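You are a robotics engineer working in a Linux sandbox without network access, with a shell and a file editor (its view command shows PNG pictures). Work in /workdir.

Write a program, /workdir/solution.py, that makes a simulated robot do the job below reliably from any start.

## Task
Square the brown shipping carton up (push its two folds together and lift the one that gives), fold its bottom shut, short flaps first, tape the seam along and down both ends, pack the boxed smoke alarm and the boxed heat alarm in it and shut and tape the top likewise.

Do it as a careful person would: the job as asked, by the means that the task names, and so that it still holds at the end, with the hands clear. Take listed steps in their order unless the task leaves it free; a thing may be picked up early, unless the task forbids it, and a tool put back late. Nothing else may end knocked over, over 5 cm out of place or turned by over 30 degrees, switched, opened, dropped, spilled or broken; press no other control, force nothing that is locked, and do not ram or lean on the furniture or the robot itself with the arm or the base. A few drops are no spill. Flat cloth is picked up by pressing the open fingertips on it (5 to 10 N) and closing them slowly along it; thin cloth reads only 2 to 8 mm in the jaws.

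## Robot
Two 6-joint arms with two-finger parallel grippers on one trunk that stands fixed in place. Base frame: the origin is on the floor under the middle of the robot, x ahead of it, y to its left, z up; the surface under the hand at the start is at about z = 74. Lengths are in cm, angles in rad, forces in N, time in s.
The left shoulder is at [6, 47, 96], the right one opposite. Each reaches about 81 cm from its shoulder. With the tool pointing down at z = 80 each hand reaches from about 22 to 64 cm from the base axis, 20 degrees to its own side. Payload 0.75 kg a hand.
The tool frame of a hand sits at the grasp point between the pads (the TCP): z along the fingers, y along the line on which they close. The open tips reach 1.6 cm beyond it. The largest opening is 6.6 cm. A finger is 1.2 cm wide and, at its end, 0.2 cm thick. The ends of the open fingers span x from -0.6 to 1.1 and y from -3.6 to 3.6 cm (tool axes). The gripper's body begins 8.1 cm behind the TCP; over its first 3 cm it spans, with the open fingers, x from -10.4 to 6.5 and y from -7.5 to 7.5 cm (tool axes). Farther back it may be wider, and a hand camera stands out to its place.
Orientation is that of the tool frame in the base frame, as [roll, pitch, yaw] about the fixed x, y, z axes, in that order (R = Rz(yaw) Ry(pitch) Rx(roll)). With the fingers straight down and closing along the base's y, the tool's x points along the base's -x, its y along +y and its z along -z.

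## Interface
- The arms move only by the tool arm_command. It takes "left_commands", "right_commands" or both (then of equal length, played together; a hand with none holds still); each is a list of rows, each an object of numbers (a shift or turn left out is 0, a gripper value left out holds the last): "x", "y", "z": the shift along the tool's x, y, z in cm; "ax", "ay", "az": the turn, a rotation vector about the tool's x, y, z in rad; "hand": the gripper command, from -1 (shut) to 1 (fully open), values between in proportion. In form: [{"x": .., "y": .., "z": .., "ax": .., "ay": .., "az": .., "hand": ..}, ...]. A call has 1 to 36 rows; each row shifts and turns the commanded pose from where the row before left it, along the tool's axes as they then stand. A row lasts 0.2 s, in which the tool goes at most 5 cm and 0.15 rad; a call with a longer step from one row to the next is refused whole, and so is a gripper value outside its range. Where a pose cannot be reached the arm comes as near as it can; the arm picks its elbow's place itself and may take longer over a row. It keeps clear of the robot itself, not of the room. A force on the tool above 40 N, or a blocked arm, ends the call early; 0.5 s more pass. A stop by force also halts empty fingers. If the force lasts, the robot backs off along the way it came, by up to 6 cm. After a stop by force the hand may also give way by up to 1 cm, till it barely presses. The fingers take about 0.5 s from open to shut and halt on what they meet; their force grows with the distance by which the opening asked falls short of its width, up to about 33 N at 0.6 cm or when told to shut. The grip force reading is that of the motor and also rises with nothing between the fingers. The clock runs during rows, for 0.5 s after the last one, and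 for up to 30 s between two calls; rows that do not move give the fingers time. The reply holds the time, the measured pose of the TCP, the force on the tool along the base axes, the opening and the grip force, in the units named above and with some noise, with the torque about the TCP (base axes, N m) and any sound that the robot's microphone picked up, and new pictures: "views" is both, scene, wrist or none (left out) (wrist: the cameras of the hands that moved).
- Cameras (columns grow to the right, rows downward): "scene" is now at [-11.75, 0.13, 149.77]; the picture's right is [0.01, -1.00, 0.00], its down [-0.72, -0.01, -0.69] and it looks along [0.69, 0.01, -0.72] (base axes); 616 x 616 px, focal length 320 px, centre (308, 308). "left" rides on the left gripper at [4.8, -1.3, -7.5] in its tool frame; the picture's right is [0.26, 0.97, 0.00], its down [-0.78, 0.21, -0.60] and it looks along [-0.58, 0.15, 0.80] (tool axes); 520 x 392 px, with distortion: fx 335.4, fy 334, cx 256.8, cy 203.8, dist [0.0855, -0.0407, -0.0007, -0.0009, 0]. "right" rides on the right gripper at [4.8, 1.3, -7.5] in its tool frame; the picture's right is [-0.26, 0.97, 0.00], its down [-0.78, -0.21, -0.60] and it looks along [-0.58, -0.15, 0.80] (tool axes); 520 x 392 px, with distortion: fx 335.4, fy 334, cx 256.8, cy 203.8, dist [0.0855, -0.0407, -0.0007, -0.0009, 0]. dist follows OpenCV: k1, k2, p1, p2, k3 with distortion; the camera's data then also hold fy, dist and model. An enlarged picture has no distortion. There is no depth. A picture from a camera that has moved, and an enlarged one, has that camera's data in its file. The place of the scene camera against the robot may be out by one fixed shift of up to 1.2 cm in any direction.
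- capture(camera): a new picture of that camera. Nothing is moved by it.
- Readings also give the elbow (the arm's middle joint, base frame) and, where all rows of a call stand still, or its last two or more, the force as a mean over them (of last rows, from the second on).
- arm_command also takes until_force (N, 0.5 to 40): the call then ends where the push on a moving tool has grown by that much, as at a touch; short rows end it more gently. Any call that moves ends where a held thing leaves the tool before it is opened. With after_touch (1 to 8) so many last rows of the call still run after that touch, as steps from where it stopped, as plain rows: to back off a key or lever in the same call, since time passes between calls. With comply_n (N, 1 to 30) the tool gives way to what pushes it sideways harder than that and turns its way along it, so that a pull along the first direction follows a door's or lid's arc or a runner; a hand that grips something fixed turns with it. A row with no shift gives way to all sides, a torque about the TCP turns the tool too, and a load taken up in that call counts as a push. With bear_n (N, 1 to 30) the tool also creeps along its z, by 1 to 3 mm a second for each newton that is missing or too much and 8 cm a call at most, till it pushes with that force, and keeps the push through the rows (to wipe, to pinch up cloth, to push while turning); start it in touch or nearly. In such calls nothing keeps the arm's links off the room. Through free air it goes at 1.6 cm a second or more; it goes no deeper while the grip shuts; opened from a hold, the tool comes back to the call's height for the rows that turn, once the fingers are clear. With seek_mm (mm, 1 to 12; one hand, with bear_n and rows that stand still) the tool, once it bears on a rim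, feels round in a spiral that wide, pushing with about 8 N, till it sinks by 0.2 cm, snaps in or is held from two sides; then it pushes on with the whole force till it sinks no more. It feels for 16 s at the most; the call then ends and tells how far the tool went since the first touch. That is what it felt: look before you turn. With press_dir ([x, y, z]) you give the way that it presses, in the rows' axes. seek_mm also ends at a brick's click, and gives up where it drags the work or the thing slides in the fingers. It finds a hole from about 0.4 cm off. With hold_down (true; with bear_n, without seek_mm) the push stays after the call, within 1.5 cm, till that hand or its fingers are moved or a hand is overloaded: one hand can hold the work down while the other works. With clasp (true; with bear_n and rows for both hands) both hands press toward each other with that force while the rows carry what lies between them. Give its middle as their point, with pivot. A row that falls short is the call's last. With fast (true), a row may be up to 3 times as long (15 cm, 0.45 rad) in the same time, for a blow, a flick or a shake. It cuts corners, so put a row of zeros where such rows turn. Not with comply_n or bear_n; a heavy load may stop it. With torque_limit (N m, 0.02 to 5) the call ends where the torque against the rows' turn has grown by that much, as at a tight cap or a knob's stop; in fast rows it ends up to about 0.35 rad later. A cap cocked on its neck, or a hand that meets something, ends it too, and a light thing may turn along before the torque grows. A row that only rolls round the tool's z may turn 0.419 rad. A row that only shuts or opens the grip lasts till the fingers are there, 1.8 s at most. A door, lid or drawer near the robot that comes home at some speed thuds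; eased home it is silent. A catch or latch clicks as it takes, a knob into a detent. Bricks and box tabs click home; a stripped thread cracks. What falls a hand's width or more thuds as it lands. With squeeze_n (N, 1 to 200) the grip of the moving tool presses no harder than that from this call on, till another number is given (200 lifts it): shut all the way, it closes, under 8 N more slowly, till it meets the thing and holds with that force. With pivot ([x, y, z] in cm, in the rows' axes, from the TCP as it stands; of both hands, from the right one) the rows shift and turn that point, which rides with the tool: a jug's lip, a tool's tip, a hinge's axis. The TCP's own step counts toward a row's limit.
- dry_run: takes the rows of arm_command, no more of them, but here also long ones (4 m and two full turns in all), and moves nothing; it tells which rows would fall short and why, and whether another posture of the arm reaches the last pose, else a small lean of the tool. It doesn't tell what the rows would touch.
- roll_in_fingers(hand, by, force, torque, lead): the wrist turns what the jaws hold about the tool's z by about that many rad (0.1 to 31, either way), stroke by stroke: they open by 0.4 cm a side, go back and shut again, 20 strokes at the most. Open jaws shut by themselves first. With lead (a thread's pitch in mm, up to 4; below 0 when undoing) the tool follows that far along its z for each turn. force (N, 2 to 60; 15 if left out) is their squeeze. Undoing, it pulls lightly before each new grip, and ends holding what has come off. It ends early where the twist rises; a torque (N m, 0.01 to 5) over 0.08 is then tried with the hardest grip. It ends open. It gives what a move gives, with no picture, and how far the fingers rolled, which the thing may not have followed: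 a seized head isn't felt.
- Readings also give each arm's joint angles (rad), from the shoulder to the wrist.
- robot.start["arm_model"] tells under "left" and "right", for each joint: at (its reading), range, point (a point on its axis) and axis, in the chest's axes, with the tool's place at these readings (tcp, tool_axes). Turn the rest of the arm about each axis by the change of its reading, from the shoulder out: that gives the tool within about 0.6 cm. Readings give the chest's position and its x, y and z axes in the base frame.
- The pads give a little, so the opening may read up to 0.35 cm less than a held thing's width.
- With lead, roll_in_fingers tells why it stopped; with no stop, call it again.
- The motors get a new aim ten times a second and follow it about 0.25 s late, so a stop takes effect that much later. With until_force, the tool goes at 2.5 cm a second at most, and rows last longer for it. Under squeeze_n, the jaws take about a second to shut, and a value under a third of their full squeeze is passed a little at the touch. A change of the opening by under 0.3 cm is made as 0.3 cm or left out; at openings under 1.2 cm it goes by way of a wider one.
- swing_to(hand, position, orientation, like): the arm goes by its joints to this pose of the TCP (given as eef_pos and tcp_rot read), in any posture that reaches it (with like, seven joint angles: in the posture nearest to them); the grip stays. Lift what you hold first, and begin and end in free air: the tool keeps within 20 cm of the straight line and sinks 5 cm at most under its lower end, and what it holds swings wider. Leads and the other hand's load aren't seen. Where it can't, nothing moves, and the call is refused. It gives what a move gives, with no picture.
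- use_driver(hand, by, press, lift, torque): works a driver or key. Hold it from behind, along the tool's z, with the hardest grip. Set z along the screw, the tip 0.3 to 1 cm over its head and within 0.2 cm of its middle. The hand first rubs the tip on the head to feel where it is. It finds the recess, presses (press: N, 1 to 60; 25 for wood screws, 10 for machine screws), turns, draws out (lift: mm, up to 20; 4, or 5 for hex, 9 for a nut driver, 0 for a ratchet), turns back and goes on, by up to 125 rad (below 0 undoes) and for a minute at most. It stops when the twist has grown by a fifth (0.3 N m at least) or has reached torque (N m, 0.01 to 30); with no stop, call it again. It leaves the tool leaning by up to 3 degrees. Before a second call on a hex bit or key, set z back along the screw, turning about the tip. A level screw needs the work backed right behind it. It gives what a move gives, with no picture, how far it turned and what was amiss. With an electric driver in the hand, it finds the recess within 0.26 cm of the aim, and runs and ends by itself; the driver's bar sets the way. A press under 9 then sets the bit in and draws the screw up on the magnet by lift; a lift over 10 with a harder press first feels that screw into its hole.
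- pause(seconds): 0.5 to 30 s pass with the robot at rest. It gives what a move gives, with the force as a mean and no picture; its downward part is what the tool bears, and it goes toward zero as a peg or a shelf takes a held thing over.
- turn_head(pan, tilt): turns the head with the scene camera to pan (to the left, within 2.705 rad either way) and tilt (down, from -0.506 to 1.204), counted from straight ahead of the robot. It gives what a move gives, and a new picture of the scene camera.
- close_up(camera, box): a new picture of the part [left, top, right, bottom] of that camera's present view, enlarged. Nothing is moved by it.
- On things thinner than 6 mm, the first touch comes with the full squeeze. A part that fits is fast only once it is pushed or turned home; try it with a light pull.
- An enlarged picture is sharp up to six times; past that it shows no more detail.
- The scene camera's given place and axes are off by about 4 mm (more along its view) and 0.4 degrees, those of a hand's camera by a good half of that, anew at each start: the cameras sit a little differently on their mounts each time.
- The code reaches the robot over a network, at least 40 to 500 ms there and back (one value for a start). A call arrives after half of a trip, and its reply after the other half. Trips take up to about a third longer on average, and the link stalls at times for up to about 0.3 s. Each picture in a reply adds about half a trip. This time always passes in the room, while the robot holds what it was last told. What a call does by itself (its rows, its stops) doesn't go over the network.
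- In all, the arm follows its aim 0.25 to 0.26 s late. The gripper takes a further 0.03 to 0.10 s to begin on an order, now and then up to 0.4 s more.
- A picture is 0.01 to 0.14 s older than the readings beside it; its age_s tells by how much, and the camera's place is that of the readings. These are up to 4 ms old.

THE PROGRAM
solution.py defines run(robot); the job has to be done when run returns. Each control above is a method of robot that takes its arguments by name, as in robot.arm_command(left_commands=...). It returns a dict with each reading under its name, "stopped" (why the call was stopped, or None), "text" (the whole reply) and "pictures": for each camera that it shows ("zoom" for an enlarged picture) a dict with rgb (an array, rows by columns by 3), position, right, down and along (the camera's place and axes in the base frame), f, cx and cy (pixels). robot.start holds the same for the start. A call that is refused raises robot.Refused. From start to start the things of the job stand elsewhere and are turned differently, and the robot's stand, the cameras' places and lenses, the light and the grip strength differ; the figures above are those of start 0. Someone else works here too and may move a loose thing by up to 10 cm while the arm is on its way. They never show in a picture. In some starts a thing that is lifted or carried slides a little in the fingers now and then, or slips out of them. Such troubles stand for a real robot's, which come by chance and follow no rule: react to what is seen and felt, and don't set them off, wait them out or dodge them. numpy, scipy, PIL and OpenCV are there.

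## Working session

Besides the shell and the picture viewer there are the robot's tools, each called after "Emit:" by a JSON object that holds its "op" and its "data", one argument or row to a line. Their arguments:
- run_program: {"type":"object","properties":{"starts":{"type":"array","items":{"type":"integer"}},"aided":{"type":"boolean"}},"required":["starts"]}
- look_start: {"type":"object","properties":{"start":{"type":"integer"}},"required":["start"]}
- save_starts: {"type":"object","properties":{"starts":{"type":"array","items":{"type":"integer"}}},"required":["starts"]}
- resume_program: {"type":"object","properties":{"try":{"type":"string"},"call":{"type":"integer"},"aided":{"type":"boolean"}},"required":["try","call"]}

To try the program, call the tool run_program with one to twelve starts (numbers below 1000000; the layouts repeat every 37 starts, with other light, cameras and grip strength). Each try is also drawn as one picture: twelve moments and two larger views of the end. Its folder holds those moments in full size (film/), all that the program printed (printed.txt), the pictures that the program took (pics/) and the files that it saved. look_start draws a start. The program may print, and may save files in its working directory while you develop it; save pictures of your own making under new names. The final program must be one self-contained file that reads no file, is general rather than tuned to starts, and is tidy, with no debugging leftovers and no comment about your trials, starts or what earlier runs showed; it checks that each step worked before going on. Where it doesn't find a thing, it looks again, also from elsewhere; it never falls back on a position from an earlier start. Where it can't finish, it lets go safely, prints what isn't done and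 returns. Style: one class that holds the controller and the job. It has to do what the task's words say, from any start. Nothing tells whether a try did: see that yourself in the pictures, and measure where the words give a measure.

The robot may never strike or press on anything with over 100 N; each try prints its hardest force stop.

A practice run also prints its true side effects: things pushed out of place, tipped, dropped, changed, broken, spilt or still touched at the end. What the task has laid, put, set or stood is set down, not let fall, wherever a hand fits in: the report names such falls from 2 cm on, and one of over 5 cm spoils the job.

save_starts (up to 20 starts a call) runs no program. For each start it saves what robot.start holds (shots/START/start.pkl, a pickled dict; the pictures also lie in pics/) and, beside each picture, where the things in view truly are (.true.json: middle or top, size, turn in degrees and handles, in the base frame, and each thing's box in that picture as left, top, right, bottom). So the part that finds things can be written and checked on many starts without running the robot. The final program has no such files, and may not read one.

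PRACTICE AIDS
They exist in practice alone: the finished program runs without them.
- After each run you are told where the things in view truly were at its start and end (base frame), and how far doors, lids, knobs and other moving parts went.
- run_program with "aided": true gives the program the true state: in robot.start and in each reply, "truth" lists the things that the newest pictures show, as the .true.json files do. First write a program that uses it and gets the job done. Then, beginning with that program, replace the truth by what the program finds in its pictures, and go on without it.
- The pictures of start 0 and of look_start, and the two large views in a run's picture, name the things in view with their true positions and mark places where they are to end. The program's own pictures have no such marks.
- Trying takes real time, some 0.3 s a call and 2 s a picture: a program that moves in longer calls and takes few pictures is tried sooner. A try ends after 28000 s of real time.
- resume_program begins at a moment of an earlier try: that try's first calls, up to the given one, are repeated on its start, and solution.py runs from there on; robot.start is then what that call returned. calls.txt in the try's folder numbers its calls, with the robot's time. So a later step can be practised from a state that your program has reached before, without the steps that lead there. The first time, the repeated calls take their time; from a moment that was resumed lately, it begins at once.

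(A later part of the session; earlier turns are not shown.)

Emit:
{"op": "run_program", "data": {
  "starts": [75],
  "aided": true
}}

```text
start 75: the program ran to its end; ended at 244 s after 126 calls; force stops 0; side effects: sh smoke is still touched; sh heat is still touched; picture: runs/130_start75/film.png
truly, at the start (base frame, cm): brown shipping carton middle [47.3, -5.0, 74.2], turned -95.0 degrees; boxed smoke alarm middle [50.3, 18.6, 79.2], turned -113.0 degrees; brown shipping carton inside top [41.6, -4.5, 82.8], turned -95.0 degrees; boxed heat alarm middle [39.4, 30.4, 79.2], turned -177.0 degrees; brown shipping carton left bottom flap middle [37.4, -0.6, 74.9], turned to 0.0 degrees (shut 90.0, open 0.0); brown shipping carton front bottom flap middle [36.7, -4.1, 74.2], turned to 0.0 degrees (shut 90.0, open 0.0); brown shipping carton left wall middle [47.6, -1.5, 74.9], turned to 2.0 degrees (shut 90.0, open 0.0); brown shipping carton back bottom flap middle [35.2, -21.0, 75.2], turned to 0.0 degrees (shut 90.0, open 0.0); brown shipping carton back wall middle [45.8, -21.9, 75.2], turned to 178.0 degrees (shut 90.0, open 0.0); brown shipping carton left top flap middle [57.8, -2.4, 74.9], turned to 0.0 degrees (shut 90.0, open 0.0); brown shipping carton front top flap middle [57.9, -6.0, 74.2], turned to 0.0 degrees (shut 90.0, open 0.0); brown shipping carton back top flap middle [56.4, -22.9, 75.2], turned to 0.0 degrees (shut 90.0, open 0.0)
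truly, at the end (base frame, cm): brown shipping carton middle [37.7, 3.6, 74.2], turned -90.0 degrees; boxed smoke alarm middle [6.9, -2.9, 88.5], turned 90.0 degrees; boxed heat alarm middle [-6.3, -3.0, 88.5], turned -90.0 degrees; brown shipping carton left bottom flap middle [27.3, 15.4, 82.9], turned to 0.0 degrees (shut 90.0, open 0.0); brown shipping carton left wall middle [37.6, 15.5, 82.9], turned to 88.0 degrees (shut 90.0, open 0.0); red tape gun middle [47.4, -43.8, 76.9], turned 5.0 degrees; brown shipping carton left top flap middle [47.8, 15.6, 82.9], turned to 0.0 degrees (shut 90.0, open 0.0); brown shipping carton back bottom flap middle [27.0, 3.0, 91.5], turned to 0.0 degrees (shut 90.0, open 0.0); brown shipping carton right bottom flap middle [27.5, -8.9, 82.8], turned to 0.1 degrees (shut 90.0, open 0.0); brown shipping carton back wall middle [37.7, 3.0, 91.5], turned to 92.0 degrees (shut 90.0, open 0.0); brown shipping carton right wall middle [37.8, -8.9, 82.9], turned to 88.0 degrees (shut 90.0, open 0.0)
truly, parts that move: brown shipping carton left bottom flap turns from 90 (shut) to 0 (open) degrees: 0 at the start, 0 to 0 on the way, 0 at the end; brown shipping carton front bottom flap turns from 90 (shut) to 0 (open) degrees: 0 at the start, 0 to 1.4 on the way, 1.2 at the end; brown shipping carton left wall turns from 90 (shut) to 0 (open) degrees: 2 at the start, 2 to 135 on the way, 88 at the end; brown shipping carton back bottom flap turns from 90 (shut) to 0 (open) degrees: 0 at the start, 0 to 0 on the way, 0 at the end; brown shipping carton back wall turns from 90 (shut) to 0 (open) degrees: 178 at the start, 45 to 178 on the way, 92 at the end; brown shipping carton left top flap turns from 90 (shut) to 0 (open) degrees: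 0 at the start, 0 to 0 on the way, 0 at the end; brown shipping carton front top flap turns from 90 (shut) to 0 (open) degrees: 0 at the start, 0 to 0.1 on the way, 0 at the end; brown shipping carton back top flap turns from 90 (shut) to 0 (open) degrees: 0 at the start, 0 to 0 on the way, 0 at the end
126 end  |  [37.6 15.5 82.9] [37.7  3.  91.5] wall 88 B 0 0 - 0 T 0 - - -
```

```bash
cd /workdir && grep -vE 'tip|q arrival|still|alarm|wrist' runs/130_start75/log.txt | cut -c1-150 | head -120
```

```text
== 0 t=0 0 getting ready
25 calibrated 20 [ 0.78 -0.28 -0.25  0.16  0.31  0.11] [-0.76  0.12 -0.13  2.99 -0.25 -0.  ] [ 1.07  0.19 -0.26 -1.32 -1.77  0.  ] 0.10  
27 seen tape gun (48.1 -43.4 74.0|5) 0.92  ERR 0.75 0.37 0.1
== 27 t=48 1 setting the boxes aside
== 74 t=133 2 squaring the carton up
76 seen carton (47.2 -13.1 74.0|-4) 0.96 1.92  ERR 0.69 0.34 0.6 |  wall - B - -0 - 0 T - - - -
84 q down [75.93 -0.07  2.13  4.4 ] [75.77 -0.23 -1.08  5.6 ]  
85 q down [75.94  0.14  2.44  5.3 ] [75.73 -0.07  2.48  7.4 ]  
86 q down [75.97  0.36  0.85  6.  ] [75.69  0.09  3.76 11.2 ]  
87 q down [76.05  0.64  3.18  8.6 ] [75.61  0.21  4.38 14.7 ]  
88 q down [76.07  0.66  2.69  8.8 ] [75.56  0.36  7.73 17.3 ]  
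93 seen carton (37.9 -6.0 74.0|1) 0.96 2.73  ERR 0.30 0.36 0.7 |  wall - B - 0 - 0 T - - - -
99 q down [74.68 -0.15 -2.45  4.9 ] [74.85  0.02 -0.39  3.8 ]  
100 q down [74.48 -0.15 -1.67  5.8 ] [74.64  0.02  1.24  3.5 ]  
101 q down [74.48  0.05  3.75 10.5 ] [74.45  0.02  1.84  3.9 ]  
102 q down [74.46  0.23  8.16 16.7 ] [74.42  0.19  6.89 13.2 ]  
103 q approach 0.04  
105 q pushed 0.73 0.15 0.79 1.28  
107 swung [  0.68 -32.69  14.95]  
110 seen carton (38.2 -4.6 74.0|2) 0.95 12.81  ERR 0.49 0.36 1.8 |  [37.7  7.3 76.5] [ 37.8 -13.   78.4] wall 13 B 0 0 0 0 T 0 - 0 0
112 bend in [0.2  0.08 0.04]  
113 bend 60 [0.18 0.13 0.46] [ 0.19 -0.37  0.76]  
115 bend 85 [0.1  0.46 0.42] [0.24 0.07 1.17]  
116 bend open [-0.25  0.7   0.32] [0.26 0.01 1.17]  
117 bend pressed [-0.27  0.7   0.24] [ 0.25 -0.01  1.17]  
119 bend alone [-0.33  0.73  0.14]  
120 bent [0.02 0.19 0.68]  
125 seen carton (38.2 -4.3 74.0|1) 0.95 87.21  ERR 0.57 0.59 0.6 |  [37.6 15.5 82.9] [37.7  3.  91.5] wall 88 B 0 0 - 0 T 0 - - -
== 125 t=242 3 end
126 end  |  [37.6 15.5 82.9] [37.7  3.  91.5] wall 88 B 0 0 - 0 T 0 - - -
```

```bash
cd /workdir; ls; ls runs/129_start75; head -c 3000 runs/129_start75/printed.txt; head -80 runs/129_start75/calls.txt
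```

```text
__pycache__
build.py
cart.py
col.py
col2.py
dopt.py
e1.py
e10.py
e11.py
e12.py
e13.py
e14.py
e15.py
e16.py
e17.py
e18.py
e19.py
e2.py
e20.py
e21.py
e22.py
e23.py
e24.py
e3.py
e4.py
e5.py
e6.py
e7.py
e8.py
e9.py
e9b.py
ed.py
fake.py
final_129.py
fitk.py
geo.py
grid.py
hv.py
k1.py
k10.py
k11.py
k12.py
k2.py
k3.py
k4.py
k5.py
k6.py
k7.py
k8.py
k9.py
lg.py
lib.py
m.png
m2.png
maps.py
mk.sh
mont.py
o0.txt
o1.txt
p1.py
pics
rl.py
runs
shots
side.py
solution.py
src
st.py
start0
t1.py
t2.py
t3.py
t4.py
t5.py
tab.py
tips.pkl
v10.py
v11.py
v12.py
v13.py
v14.py
v15.py
v16.py
v17.py
v18.py
v19.py
v2.py
v20.py
v21.py
v22.py
v23.py
v24.py
v25.py
v3.py
v4.py
v5.py
v6.py
v7.py
v8.py
v9.py
vc.py
vc2.py
vs.py
vt.py
x.py
x1.py
x2.py
x3.py
x4.py
x5.py
x6.py
x7.py
x_clasp.py
x_topple.py
xpic.py
calls.txt
film
film.png
pics
printed.txt
solution.py
Not done, because the carton did not stay square: squaring the carton up, standing the carton bottom up, folding the bottom shut, taping the bottom, turning the carton over, packing the alarms, folding the top shut, taping the top.
1 0.9 s swing_to
2 2.1 s swing_to
3 6.3 s arm_command
4 7.9 s turn_head
5 14.6 s arm_command
6 15.1 s close_up
7 18.1 s arm_command
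8 18.5 s close_up
9 21.2 s arm_command
10 21.6 s close_up
11 24.9 s arm_command
12 25.4 s close_up
13 27.1 s arm_command
14 27.5 s close_up
15 29.5 s arm_command
16 30.0 s close_up
17 33.7 s arm_command
18 34.1 s close_up
19 37.0 s arm_command
20 37.4 s close_up
21 40.4 s arm_command
22 40.8 s close_up
23 43.3 s arm_command
24 43.7 s close_up
25 47.6 s arm_command
26 49.1 s capture
27 50.5 s close_up
28 51.2 s capture
29 51.9 s close_up
30 52.6 s capture
31 53.2 s close_up
32 56.2 s arm_command
33 57.4 s arm_command
34 58.5 s arm_command
35 59.5 s arm_command
36 59.9 s close_up
37 61.4 s arm_command
38 62.5 s arm_command
39 64.4 s arm_command
40 66.2 s arm_command
41 68.5 s arm_command
42 73.8 s arm_command
43 75.2 s arm_command
44 76.2 s arm_command
45 77.5 s arm_command
46 79.0 s arm_command
47 80.7 s arm_command
48 82.5 s arm_command
49 89.0 s arm_command
50 89.5 s capture
51 90.2 s close_up
52 90.8 s capture
53 91.7 s close_up
54 96.4 s arm_command
55 97.5 s arm_command
56 98.9 s arm_command
57 100.0 s arm_command
58 100.4 s close_up
59 101.9 s arm_command
60 103.9 s arm_command
61 105.6 s arm_command
62 107.9 s arm_command
63 115.3 s arm_command
64 116.6 s arm_command
65 117.9 s arm_command
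66 119.4 s arm_command
67 120.9 s arm_command
68 122.6 s arm_command
69 128.6 s arm_command
70 129.0 s capture
71 129.7 s close_up
72 130.3 s capture
73 131.2 s close_up
74 131.8 s capture
75 132.7 s close_up
76 137.8 s arm_command
77 139.5 s arm_command
78 140.6 s arm_command
79 141.8 s arm_command
80 142.9 s arm_command
```

```bash
cd /workdir; wc -l src/*; cat src/e_job.py | head -330
```

```text
  216 src/a_head.py
   37 src/b_things.py
  202 src/b_vision.py
  291 src/c_motion.py
  154 src/d_see.py
  806 src/e_job.py
  122 src/z_dev.py
 1828 total

    # ------------------------------------------------------------------------ the boxes

    @staticmethod
    def on_box(place, grasp, height=0.0, jaw=0.0, weight=BOX_WEIGHT):
        """The aim for a grasp, which is given in the box's frame, with the box that high over the place."""
        return Aim(place.at(*grasp.pos) + height * UP, place.rot @ grasp.rot, jaw, np.r_[weight * UP, 0, 0, 0])

    def other_boxes(self, name):
        return [self.seen[other][1] for other in self.unpacked if other != name]

    def plan_parking(self, box, others, slot):
        """The hand, the grasp and the place in the slot with which a box is moved most easily."""
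        outline, best = hand_outline(OPEN), None
        for hand, yaw, lean, tilt in product(SIDE, (0, 180), range(-50, 51, 10), (0, -8, 8)):
            grasp = Aim(vec(0, 0, BOX[2] - 1.8), rz(yaw) @ rx(tilt) @ ry(lean) @ DOWN)
            aim = self.on_box(box, grasp)
            taking = joint_margin(hand, [aim, aim.shifted(12 * UP)])
            if taking < 0.1:
                continue
            points = aim.pos + outline @ aim.rot.T
            room = min([clearance(points, other, BOX) for other in others] + [points[:, 2].min() - TABLE])
            beyond = points[points[:, 2] < TABLE + 28, 0].max() - max(box.origin[0] + 4, 54)
            for place in (Place(slot, 90), Place(slot, -90)):
                margin = min(taking, joint_margin(hand, [self.on_box(place, grasp, h) for h in (0, 7)]))
                cost = (abs(lean) + 4 * abs(tilt) + 4 * max(beyond, 0) + 40 * max(1.5 - room, 0)
                        + 100 * max(0.4 - margin, 0))
                if margin > 0.1 and (best is None or cost < best[0]):
                    best = cost, hand, grasp, place
        if best is None:
            raise Trouble("a box is out of reach")
        return best[1:]

    def take_box(self, name, box, hand, grasp):
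        """Takes a box, aiming by the hand's own camera at the last; gives the place that it had."""
        self.astray.add(name)
        self.travel(**{hand: self.on_box(box, grasp, 9, OPEN, 0)})
        self.move(**{hand: self.on_box(box, grasp, 6, OPEN, 0)})
        self.settle(hand)
        place, share = self.look_from(hand).fit(self.seen[name][0], box)
        self.note("q wrist", box.local(place.origin), place.yaw - box.yaw, share)
        if share < 0.4 or place.distance(box) > 3 or abs(place.yaw - box.yaw) > 15:
            raise Trouble(f"the {name} has been moved")
        self.move(1.0, **{hand: self.on_box(place, grasp, 4.5, OPEN, 0)})
        self.settle(hand)
        self.move(1.0, **{hand: self.on_box(place, grasp, 0, OPEN, 0)})
        self.check_arrival(hand)
        self.grip(hand, BOX[1] - 0.2, lambda: self.carry_box(hand, grasp, place, 14))
        return place

    def carry_box(self, hand, grasp, place, height):
        self.travel(**{hand: self.on_box(place, grasp, height)})
        self.set_down(hand, grasp, place)

    def set_down(self, hand, grasp, place):
        self.move(1.0, **{hand: self.on_box(place, grasp, 1.0)})
        self.settle(hand)
        self.move(0.5, **{hand: self.on_box(place, grasp, -0.3, weight=0)})
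        self.release(hand)
        self.move(2.0, **{hand: self.on_box(place, grasp, 7, OPEN, 0)})

    @staticmethod
    def at_side(hand, box, posture, spot, gap=0.0, push=0.0):
        """The back of a shut finger on a side of a fallen box; the spot is y and z in the box's frame."""
        end = SIDE[hand] * np.sign(sin(box.yaw))
        return Aim.touching(box.at(end * (BOX[0] / 2 + gap), *spot), rz(wrap(box.yaw - 90, 180)) @ leaning(hand, 36, *posture),
                            TIP, 0, push * (0.1 * UP - end * box.rot[:, 0]))

    def plan_tipping(self, box, others):
        """How much room the hands have to raise the box's end that is toward y, and their best postures."""
        def room(hand, posture):
            aims = [self.at_side(hand, box, posture, spot, gap) for spot in (*TIPPING, (0, 24)) for gap in (0, 5)]
            points = np.vstack([aim.pos + hand_outline(0) @ aim.rot.T for aim in aims])
            gaps = [clearance(points, other, BOX) for other in others] + [clearance(points, *DECK_BLOCK) - 0.5]
            return min(joint_margin(hand, aims), min(gaps) / 4)

        postures = {hand: max(product((-115, 115), range(-20, 21, 10)), key=partial(room, hand)) for hand in SIDE}
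        return min(room(hand, posture) for hand, posture in postures.items()), postures

    def tip_up(self, name, box):
        """Lifts a fallen box by one end, at best its top, so that it swings upright; slides it if it lies awkwardly."""
        for quarter in (0, 90, -90, 180):
            frame = Place(box.origin, box.yaw + quarter)
            room, postures = self.plan_tipping(frame, self.other_boxes(name))
            self.note("q tipping", quarter, room, postures, loud=True)
            if room > 0.12 and abs(sin(frame.yaw)) > 0.6:
                self.bands[name] = 0 if quarter else BAND
                return self.clasp(name, lambda *args: {hand: self.at_side(hand, frame, postures[hand], *args)
                                                       for hand in SIDE}, TIPPING, 12)
        x, y, z = box.origin
        goal = Place(vec(4, np.copysign(12, y), z) if z > DECK - 1 else vec(38, min(y, 10), z), 90 * round(box.yaw / 90))
        hand = "left" if y > 0 else "right"
        rot = box.toward(goal, 0.5).rot.T @ leaning(hand, 25, 0, -10)
        self.drag(name, box, goal, {hand: ((0, 0, BOX[1]), rot)}, 2.5)

    def park(self, name):
        """Stands a box that has been found in the slot on the deck that is farther from the other box."""
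        box, others = self.seen[name][1], self.other_boxes(name)
        slot = max(SLOTS, key=lambda slot: sum(np.linalg.norm(slot - other.origin) for other in others))
        hand, grasp, place = self.plan_parking(box, others, slot)
        box = self.take_box(name, box, hand, grasp)
        self.move(2.0, **{hand: self.on_box(box, grasp, DECK + 3 - box.origin[2])})
        self.carry_box(hand, grasp, place, 3)
        self.go_home(hand)
        self.astray.remove(name)

    def park_boxes(self):
        """Sees to it that the boxes that are not yet packed stand in the slots, out of the way of the carton."""
        def is_parked(box):
            return abs(sin(box.yaw)) > 0.95 and min(np.linalg.norm(box.origin - slot) for slot in SLOTS) < 3

        def turn_of(name):
            x, _, z = boxes[name].origin
            return z < DECK - 1, name in fallen, x

        for _ in range(9):
            fallen = {name: box for name in self.unpacked if (box := self.find_fallen(name))}
            boxes = {name: fallen.get(name) or self.find_box(name) for name in self.unpacked}
            waiting = [name for name, box in boxes.items() if name in fallen or not is_parked(box)]
            if not waiting:
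                return
            name = min(waiting, key=turn_of)
            if name in fallen:
                self.tip_up(name, boxes[name])
            else:
                self.park(name)
        raise Trouble("the boxes could not be set aside")

    def is_packed(self, name):
        """Whether the colour of a box's top shows inside the open carton."""
        self.centre("top")
        tops = self.carton.level(TABLE + 2 * BOARD + BOX[2])
        view = self.look(tops.origin, 18)
        spots = tops.origin + cuboid(range(-8, 9), range(-11, 12), [0]) @ tops.rot.T
        self.note("packed", name, np.sum(view.sample(view.evidence[BOXES[name]], spots) > 0.5))
        return np.sum(view.sample(view.evidence[BOXES[name]], spots) > 0.5) > 8

    def measure_box(self, name, grasp):
        """How a box sits in the right hand, which took it with that grasp."""
        view = self.look(self.aim["right"].pos - 3 * UP, 13)
        held, share = view.fit_grasp(self.seen[name][0], self.measured("right"), grasp)
        self.note("box held", held.pos - grasp.pos, np.degrees(rotvec(held.rot @ grasp.rot.T)), share)
        if share < 0.2 or held.steps_to(grasp, 1.8, 0.15) > 1:
            raise Trouble(f"the {name} has slid in the fingers")
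        return held

    def pack_box(self, name, along, grasp):
        """Stands a box in the carton, that far along the seam from its middle."""
        if self.is_packed(name):
            return
        self.park_boxes()
        box = self.seen[name][1]
        box = Place(box.origin, wrap(box.yaw - 90, 180) + 90)
        entry, place = (Place(self.carton.at(0, y, 0), self.carton.yaw + 90).level(TABLE + 2 * BOARD)
                        for y in (min(0.7 * along, 0), along))
        box = self.take_box(name, box, "right", grasp)
        self.move(2.0, right=self.on_box(box, grasp, 14))
        self.travel(right=self.on_box(entry, grasp, 22.7))
        grasp = self.measure_box(name, grasp)
        self.confirm("carton")
        self.move(1.5, right=[self.on_box(entry, grasp, 14), self.on_box(place, grasp, 12)])
        self.settle("right")
        self.note("over", self.tool_point("right", np.zeros(3)))
        self.set_down("right", grasp, place)
        self.move(right=self.on_box(entry, grasp, 18, OPEN, 0))
        self.go_home("right")
        if not self.is_packed(name):
            raise Trouble(f"the {name} is not in the carton")

    def pack(self):
        self.persist(self.spread_long_flaps)
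        self.persist(self.park_boxes)
        for along, offset, lean in ((5.7, 0, 20), (-5.7, 1.7, 0)):
            name = max(self.unpacked, key=lambda name: self.seen[name][1].origin[0])
            self.persist(self.pack_box, name, along, Aim(vec(offset, 0, BOX[2] - 1.5), rz(-90) @ leaning("right", lean)))
            self.unpacked.remove(name)
            self.astray.discard(name)

    # ------------------------------------------------------------------------ squaring up

    def drag_flat(self, flat, angle, goal):
        """Slides the flat carton with both hands, which turns it too, or else with the one that reaches it."""
        def reaches(hand, spot, rot):
            aim = Aim.touching(flat.at(*spot), flat.rot @ rot, LOWER_CORNER)
            return joint_margin(hand, [aim, aim.shifted(14 * UP)]) > 0.1

        contacts = {hand: ((-2, 11 * side - 1, 1.3), leaning(hand, 30)) for hand, side in SIDE.items()}
        if not all(reaches(hand, *contacts[hand]) for hand in SIDE):
            contacts = {hand: ((-2, -1, 1.3), rot) for hand, (spot, rot) in contacts.items() if reaches(hand, spot, rot)}
        if not contacts:
            raise Trouble("the flat carton is out of reach")
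        self.drag("carton", flat, goal, contacts, 2.5 + WIDTH * sin(angle))

    def lay_out(self):
        """Brings the carton, unless it is well open, to where both hands get at its folds."""
        goal = Place(vec(38, max(-12, self.gun_home.origin[1] + 37.5), TABLE), 0)
        for _ in range(7):
            tube, angle = self.find_tube()
            if angle > 35 or tube.distance(goal) < 2 + angle / 4 and abs(tube.yaw) < 5 + angle / 4:
                return tube, angle
            self.drag_flat(tube, angle, goal)
        raise Trouble("the flat carton could not be laid out")

    @staticmethod
    def at_fold(hand, fold, across, height, force=(0, 0, 0), lean=27):
        """Shut fingertips that far from the left fold and over the table."""
        return Aim.touching(fold.at(0, -across, height), fold.rot @ leaning(hand, lean), UPPER_CORNER, 0,
                            fold.rot @ vec(*force))

    def flank(self, tube):
        """Stands the fingertips on the table beside both folds; gives the place of the left ones."""
        def both(height):
            return {"left": self.at_fold("left", fold, -0.8, height), "right": self.at_fold("right", fold, FLAT + 2, height)}

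        fold = Place(tube.at(0, FLAT / 2, 0), tube.yaw)
        self.travel(**both(16))
        self.move(2.0, **both(1.3))
        self.settle(*SIDE)
        self.confirm("carton")
        self.touch_down(*SIDE)
        return Place(fold.at(0, fold.local(self.tool_point("left", UPPER_CORNER))[1], 0), fold.yaw)

    def break_open(self, fold, rise):
        """Pushes the folds together and lifts the right one; the tip meets it `rise` over the table."""
        def both(press, right):
            return {"left": self.at_fold("left", fold, 0, stop, press), "right": self.at_fold("right", fold, *right)}

        def tip(hand):
            return fold.local(self.tool_point(hand, UPPER_CORNER))[2]

        def swung(angle, radius, push=0):
            return both((0, -push / 2, -5), (LENGTH + radius * cos(angle), level + BOARD + radius * sin(angle),
                                             (0, push, 0), min(45, 20 + 0.7 * angle)))

        stop, level = tip("left"), tip("right") - 1.2 * sin(27)
        height = level + rise
        for _ in range(4):
            self.move(0.6, right=[self.at_fold("right", fold, FLAT + gap, height) for gap in (3.2, 1.4)])
            error = tip("right") - level - rise
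            self.note("q approach", error)
            if abs(error) < 0.08:
                break
            height -= 0.8 * error
        self.move(0.6, right=self.at_fold("right", fold, FLAT, height, (0, 2, 0)))
        self.move(**both((0, -10, -6), (FLAT - 0.5, height, (0, 18, 0))))
        self.note("q pushed", stop, level, tip("left"), tip("right"))
        self.move(0.4, right=self.at_fold("right", fold, FLAT - 0.6, level + 3.2, (0, 18, 0)))
        self.move_both([swung(20, 17, 8), swung(35, 16.5), swung(50, 16.3), swung(60, 16.3)], 1.0)
        self.note("swung", fold.local(self.tool_point("right", UPPER_CORNER)))
        self.move(1.5, right=[self.at_fold("right", fold, LENGTH + r * cos(a), r * sin(a), lean=45)
                              for a, r in ((48, 17.5), (35, 17.5), (22, 17.8), (14, 19), (18, 22))])

    @staticmethod
    def astride(fold, angle, jaw=2.6, push=0.0, press=0.0):
        """The right jaws astride the corner that was the right fold, with the walls at that angle."""
        lean = min(45, 90 - angle / 2)
        outward = vec(sin(angle), -cos(angle))
        closing = vec(-cos(lean), sin(lean))
        corner = vec(LENGTH, BOARD) + WIDTH * vec(cos(angle), sin(angle))
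        face = corner + BOARD * outward
        if lean < 90 - angle:
            normal, offset = closing, closing @ face + jaw / 2
        else:
            normal, offset = outward, outward @ (face + closing * jaw / 2)
        across, height = np.linalg.solve([vec(0, 1), normal], [corner[1] + BOARD - closing[1] * jaw / 2, offset])
        return Aim.touching(fold.at(0, -across, height), fold.rot @ rx(lean) @ DOWN, TIP, jaw,
                            fold.rot @ vec(0, push, -press))

    def bend_square(self, fold, angle):
        """Swings the walls well past upright, so that they spring back to it.

        Up to upright the left hand keeps the carton from sliding, then the right one by pressing on it.
        """
        def swung(angles):
            return [self.astride(fold, a, push=np.interp(a, [angle, angle + 15, 50, 90], [0, 7, 7, 4])) for a in angles]

        beside = self.astride(fold, angle).shifted(fold.rot @ vec(0, -1.3, 0))
        self.travel(right=beside.shifted(-9 * beside.rot[:, 2]))
        self.move(1.0, right=[beside, self.astride(fold, angle)])
        self.note("bend in", self.miss("right"))
        self.move(1.5, right=swung(np.linspace(angle, 60, 8)[1:]))
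        self.note("bend 60", self.miss("right"), fold.local(self.tool_point("left", UPPER_CORNER)))
        self.move(left=self.at_fold("left", fold, 0, 0.9, (0, 0, -5), 49))
        self.move(1.0, right=swung(range(65, 86, 5)))
        self.note("bend 85", self.miss("right"), fold.local(self.tool_point("left", UPPER_CORNER)))
        fold = Place(fold.at(0, fold.local(self.tool_point("left", UPPER_CORNER))[1], 0), fold.yaw)
        self.move(0.7, right=[self.astride(fold, 90, push=4)] + [self.astride(fold, 92, jaw, push=4) for jaw in (3.4, 4.2, 5)])
        self.note("bend open", self.miss("right"), fold.local(self.tool_point("left", UPPER_CORNER)))
        self.move(right=self.astride(fold, 92, 5, push=4, press=14))
        self.note("bend pressed", self.miss("right"), fold.local(self.tool_point("left", UPPER_CORNER)))
        if self.miss("right")[2] > 1.3:
            raise Trouble("a fingertip is caught in the fold")
        self.move(left=[self.at_fold("left", fold, *point, lean=49) for point in ((-0.3, 1), (-4, 3), (-9, 25))])
        self.go_home("left")
        self.note("bend alone", self.miss("right"))
        self.move(1.5, right=[self.astride(fold, a, 5, press=np.interp(a, [95, 120], [14, 4])) for a in range(97, 138, 5)])
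        self.note("bent", self.miss("right"))
        self.reply = self.robot.pause(seconds=3)
        self.move(1.5, right=[self.astride(fold, a, 5, press=2) for a in range(132, 86, -5)])
        self.lift(8, "right")
        self.go_home("right")

    def square_up(self):
        tube, angle = self.lay_out()
        if angle < 75:
            fold = self.flank(tube)
            if angle < AJAR:
                self.break_open(fold, next(self.rises))
            self.lift(12, "right")
            tube, angle = self.find_tube((tube, angle + 8))
            if angle < AJAR:
                raise Trouble("the carton did not open")
            self.bend_square(Place(tube.at(0, FLAT / 2, 0), tube.yaw), max(angle, 10))
            tube, angle = self.find_tube((tube, 88))
        if abs(angle - 90) > 15:
            raise Trouble("the carton did not stay square")

    # ------------------------------------------------------------------------ turning the carton

    def tumble(self, start, first, end):
        """Clasps the end walls at `start` and stands the carton at the work place with that end up.

        On the way the hands, and with them the carton, pitch about the seam's line from the angle `first`.
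        """
        def clasping(stage, gap=0.0, push=0.0):
            place, pitch = stage
            return {hand: Aim.touching(place.at(0, side * (END + gap), 0), place.rot @ ry(pitch) @ leaning(hand, 75, 180),
                                       UPPER_CORNER, jaw, place.rot @ vec(0, -side * push, 0.04 * push))
                    for hand, side in SIDE.items()}
```

```bash
cd /workdir; sed -n 80,324p runs/129_start75/calls.txt | awk '{printf "%s:%s:%s ", $1,$2,substr($4,1,3)}'; echo; ls runs/129_start75/pics | tr '\n' ' '
```

```text
80:142.9:arm 81:143.3:clo 82:145.7:arm 83:147.0:arm 84:148.3:arm 85:149.6:arm 86:151.0:arm 87:152.3:arm 88:156.2:arm 89:159.3:arm 90:163.0:arm 91:163.5:cap 92:164.5:clo 93:167.7:arm 94:170.3:arm 95:171.4:arm 96:172.5:arm 97:173.6:arm 98:174.0:clo 99:175.6:arm 100:176.9:arm 101:178.2:arm 102:179.5:arm 103:180.8:arm 104:183.1:arm 105:183.6:clo 106:188.0:arm 107:191.1:arm 108:194.8:arm 109:196.4:arm 110:199.4:arm 111:201.7:arm 112:203.4:arm 113:206.7:arm 114:210.0:arm 115:212.9:arm 116:216.8:pau 117:220.0:arm 118:221.9:arm 119:225.0:arm 120:225.5:clo 121:226.1:cap 122:227.1:clo 123:230.3:arm 124:232.8:arm 125:234.1:arm 126:235.2:arm 127:236.3:arm 128:236.8:clo 129:238.3:arm 130:239.6:arm 131:241.0:arm 132:242.3:arm 133:243.5:arm 134:244.8:arm 135:247.2:arm 136:247.6:clo 137:252.0:arm 138:255.3:arm 139:259.1:arm 140:260.6:arm 141:263.6:arm 142:265.7:arm 143:267.4:arm 144:270.7:arm 145:274.0:arm 146:277.0:arm 147:280.9:pau 148:283.8:arm 149:285.7:arm 150:288.8:arm 151:289.2:clo 152:289.9:cap 153:291.0:clo 154:291.7:cap 155:292.7:clo 156:296.1:arm 157:298.8:arm 158:300.0:arm 159:301.1:arm 160:302.2:arm 161:302.6:clo 162:304.2:arm 163:305.5:arm 164:306.8:arm 165:308.2:arm 166:309.5:arm 167:311.8:arm 168:312.2:clo 169:314.4:arm 170:315.7:arm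 171:320.1:arm 172:323.0:arm 173:324.9:arm 174:326.1:arm 175:329.3:arm 176:331.8:arm 177:332.3:cap 178:333.3:clo 179:336.5:arm 180:339.0:arm 181:340.1:arm 182:341.2:arm 183:341.7:clo 184:343.2:arm 185:344.6:arm 186:345.9:arm 187:347.2:arm 188:349.6:arm 189:350.0:clo 190:354.8:arm 191:357.9:arm 192:361.6:arm 193:363.1:arm 194:366.0:arm 195:368.6:arm 196:370.3:arm 197:373.6:arm 198:376.9:arm 199:379.8:arm 200:383.7:pau 201:386.7:arm 202:388.6:arm 203:391.7:arm 204:392.1:clo 205:392.8:cap 206:393.8:clo 207:397.0:arm 208:399.5:arm 209:400.6:arm 210:401.8:arm 211:402.9:arm 212:403.3:clo 213:404.9:arm 214:406.2:arm 215:407.5:arm 216:408.8:arm 217:410.1:arm 218:412.4:arm 219:412.8:clo 220:417.5:arm 221:420.7:arm 222:424.4:arm 223:425.9:arm 224:428.9:arm 225:431.4:arm 226:433.3:arm 227:436.6:arm 228:439.9:arm 229:442.8:arm 230:446.7:pau 231:449.8:arm 232:451.8:arm 233:454.9:arm 234:455.3:clo 235:456.0:cap 236:457.0:clo 237:460.2:arm 238:462.7:arm 239:463.8:arm 240:464.9:arm 241:466.1:arm 242:466.6:clo 243:468.1:arm 244:469.5:arm 245:470.8:arm 246:472.1:arm 247:473.5:arm 248:475.8:arm 249:476.1:clo 250:480.9:arm 251:484.2:arm 252:488.0:arm 253:489.6:arm 254:492.5:arm 255:495.0:arm 256:496.7:arm 257:500.0:arm 258:503.4:arm 259:506.3:arm 260:510.2:pau 261:513.2:arm 262:515.2:arm 263:518.3:arm 264:518.7:clo 265:519.4:cap 266:520.4:clo 267:523.7:arm 268:526.4:arm 269:527.6:arm 270:528.7:arm 271:529.8:arm 272:530.2:clo 273:531.7:arm 274:533.0:arm 275:534.3:arm 276:535.8:arm 277:537.1:arm 278:539.5:arm 279:539.9:clo 280:544.7:arm 281:547.8:arm 282:551.5:arm 283:553.0:arm 284:556.0:arm 285:558.5:arm 286:560.2:arm 287:563.6:arm 288:566.9:arm 289:569.9:arm 290:573.8:pau 291:576.7:arm 292:578.6:arm 293:581.7:arm 294:582.1:clo 295:582.9:cap 296:583.9:clo 297:587.0:arm 298:589.5:arm 299:590.7:arm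 300:591.8:arm 301:592.9:arm 302:593.3:clo 303:594.8:arm 304:596.3:arm 305:597.6:arm 306:598.9:arm 307:600.2:arm 308:602.5:arm 309:602.9:clo 310:607.7:arm 311:610.8:arm 312:614.5:arm 313:616.0:arm 314:619.0:arm 315:621.3:arm 316:623.0:arm 317:626.4:arm 318:629.8:arm 319:632.7:arm 320:636.6:pau 321:639.5:arm 322:641.5:arm 323:644.6:arm 324:645.1:clo 
000_left.json 000_left.png 000_right.json 000_right.png 000_scene.json 000_scene.png 005_scene.json 005_scene.png 008_zoom.json 008_zoom.png 010_zoom.json 010_zoom.png 013_zoom.json 013_zoom.png 015_zoom.json 015_zoom.png 018_zoom.json 018_zoom.png 020_zoom.json 020_zoom.png 023_zoom.json 023_zoom.png 025_zoom.json 025_zoom.png 028_zoom.json 028_zoom.png 030_zoom.json 030_zoom.png 033_scene.json 033_scene.png 034_zoom.json 034_zoom.png 035_scene.json 035_scene.png 036_zoom.json 036_zoom.png 037_scene.json 037_scene.png 038_zoom.json 038_zoom.png 044_zoom.json 044_zoom.png 062_scene.json 062_scene.png 063_zoom.json 063_zoom.png 064_scene.json 064_scene.png 065_zoom.json 065_zoom.png 071_zoom.json 071_zoom.png 087_scene.json 087_scene.png 088_zoom.json 088_zoom.png 089_scene.json 089_scene.png 090_zoom.json 090_zoom.png 091_scene.json 091_scene.png 092_zoom.json 092_zoom.png 099_zoom.json 099_zoom.png 111_scene.json 111_scene.png 112_zoom.json 112_zoom.png 119_zoom.json 119_zoom.png 127_zoom.json 127_zoom.png 145_zoom.json 145_zoom.png 146_scene.json 146_scene.png 147_zoom.json 147_zoom.png 153_zoom.json 153_zoom.png 162_zoom.json 162_zoom.png 180_zoom.json 180_zoom.png 181_scene.json 181_scene.png 182_zoom.json 182_zoom.png 183_scene.json 183_scene.png 184_zoom.json 184_zoom.png 190_zoom.json 190_zoom.png 198_zoom.json 198_zoom.png 208_scene.json 208_scene.png 209_zoom.json 209_zoom.png 214_zoom.json 214_zoom.png 220_zoom.json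 220_zoom.png 238_zoom.json 238_zoom.png 239_scene.json 239_scene.png 240_zoom.json 240_zoom.png 246_zoom.json 246_zoom.png 253_zoom.json 253_zoom.png 270_zoom.json 270_zoom.png 271_scene.json 271_scene.png 272_zoom.json 272_zoom.png 278_zoom.json 278_zoom.png 285_zoom.json 285_zoom.png 302_zoom.json 302_zoom.png 303_scene.json 303_scene.png 304_zoom.json 304_zoom.png 310_zoom.json 310_zoom.png 317_zoom.json 317_zoom.png 334_zoom.json 334_zoom.png 335_scene.json 335_scene.png 336_zoom.json 336_zoom.png 342_zoom.json 342_zoom.png 349_zoom.json 349_zoom.png 365_zoom.json 365_zoom.png 
```

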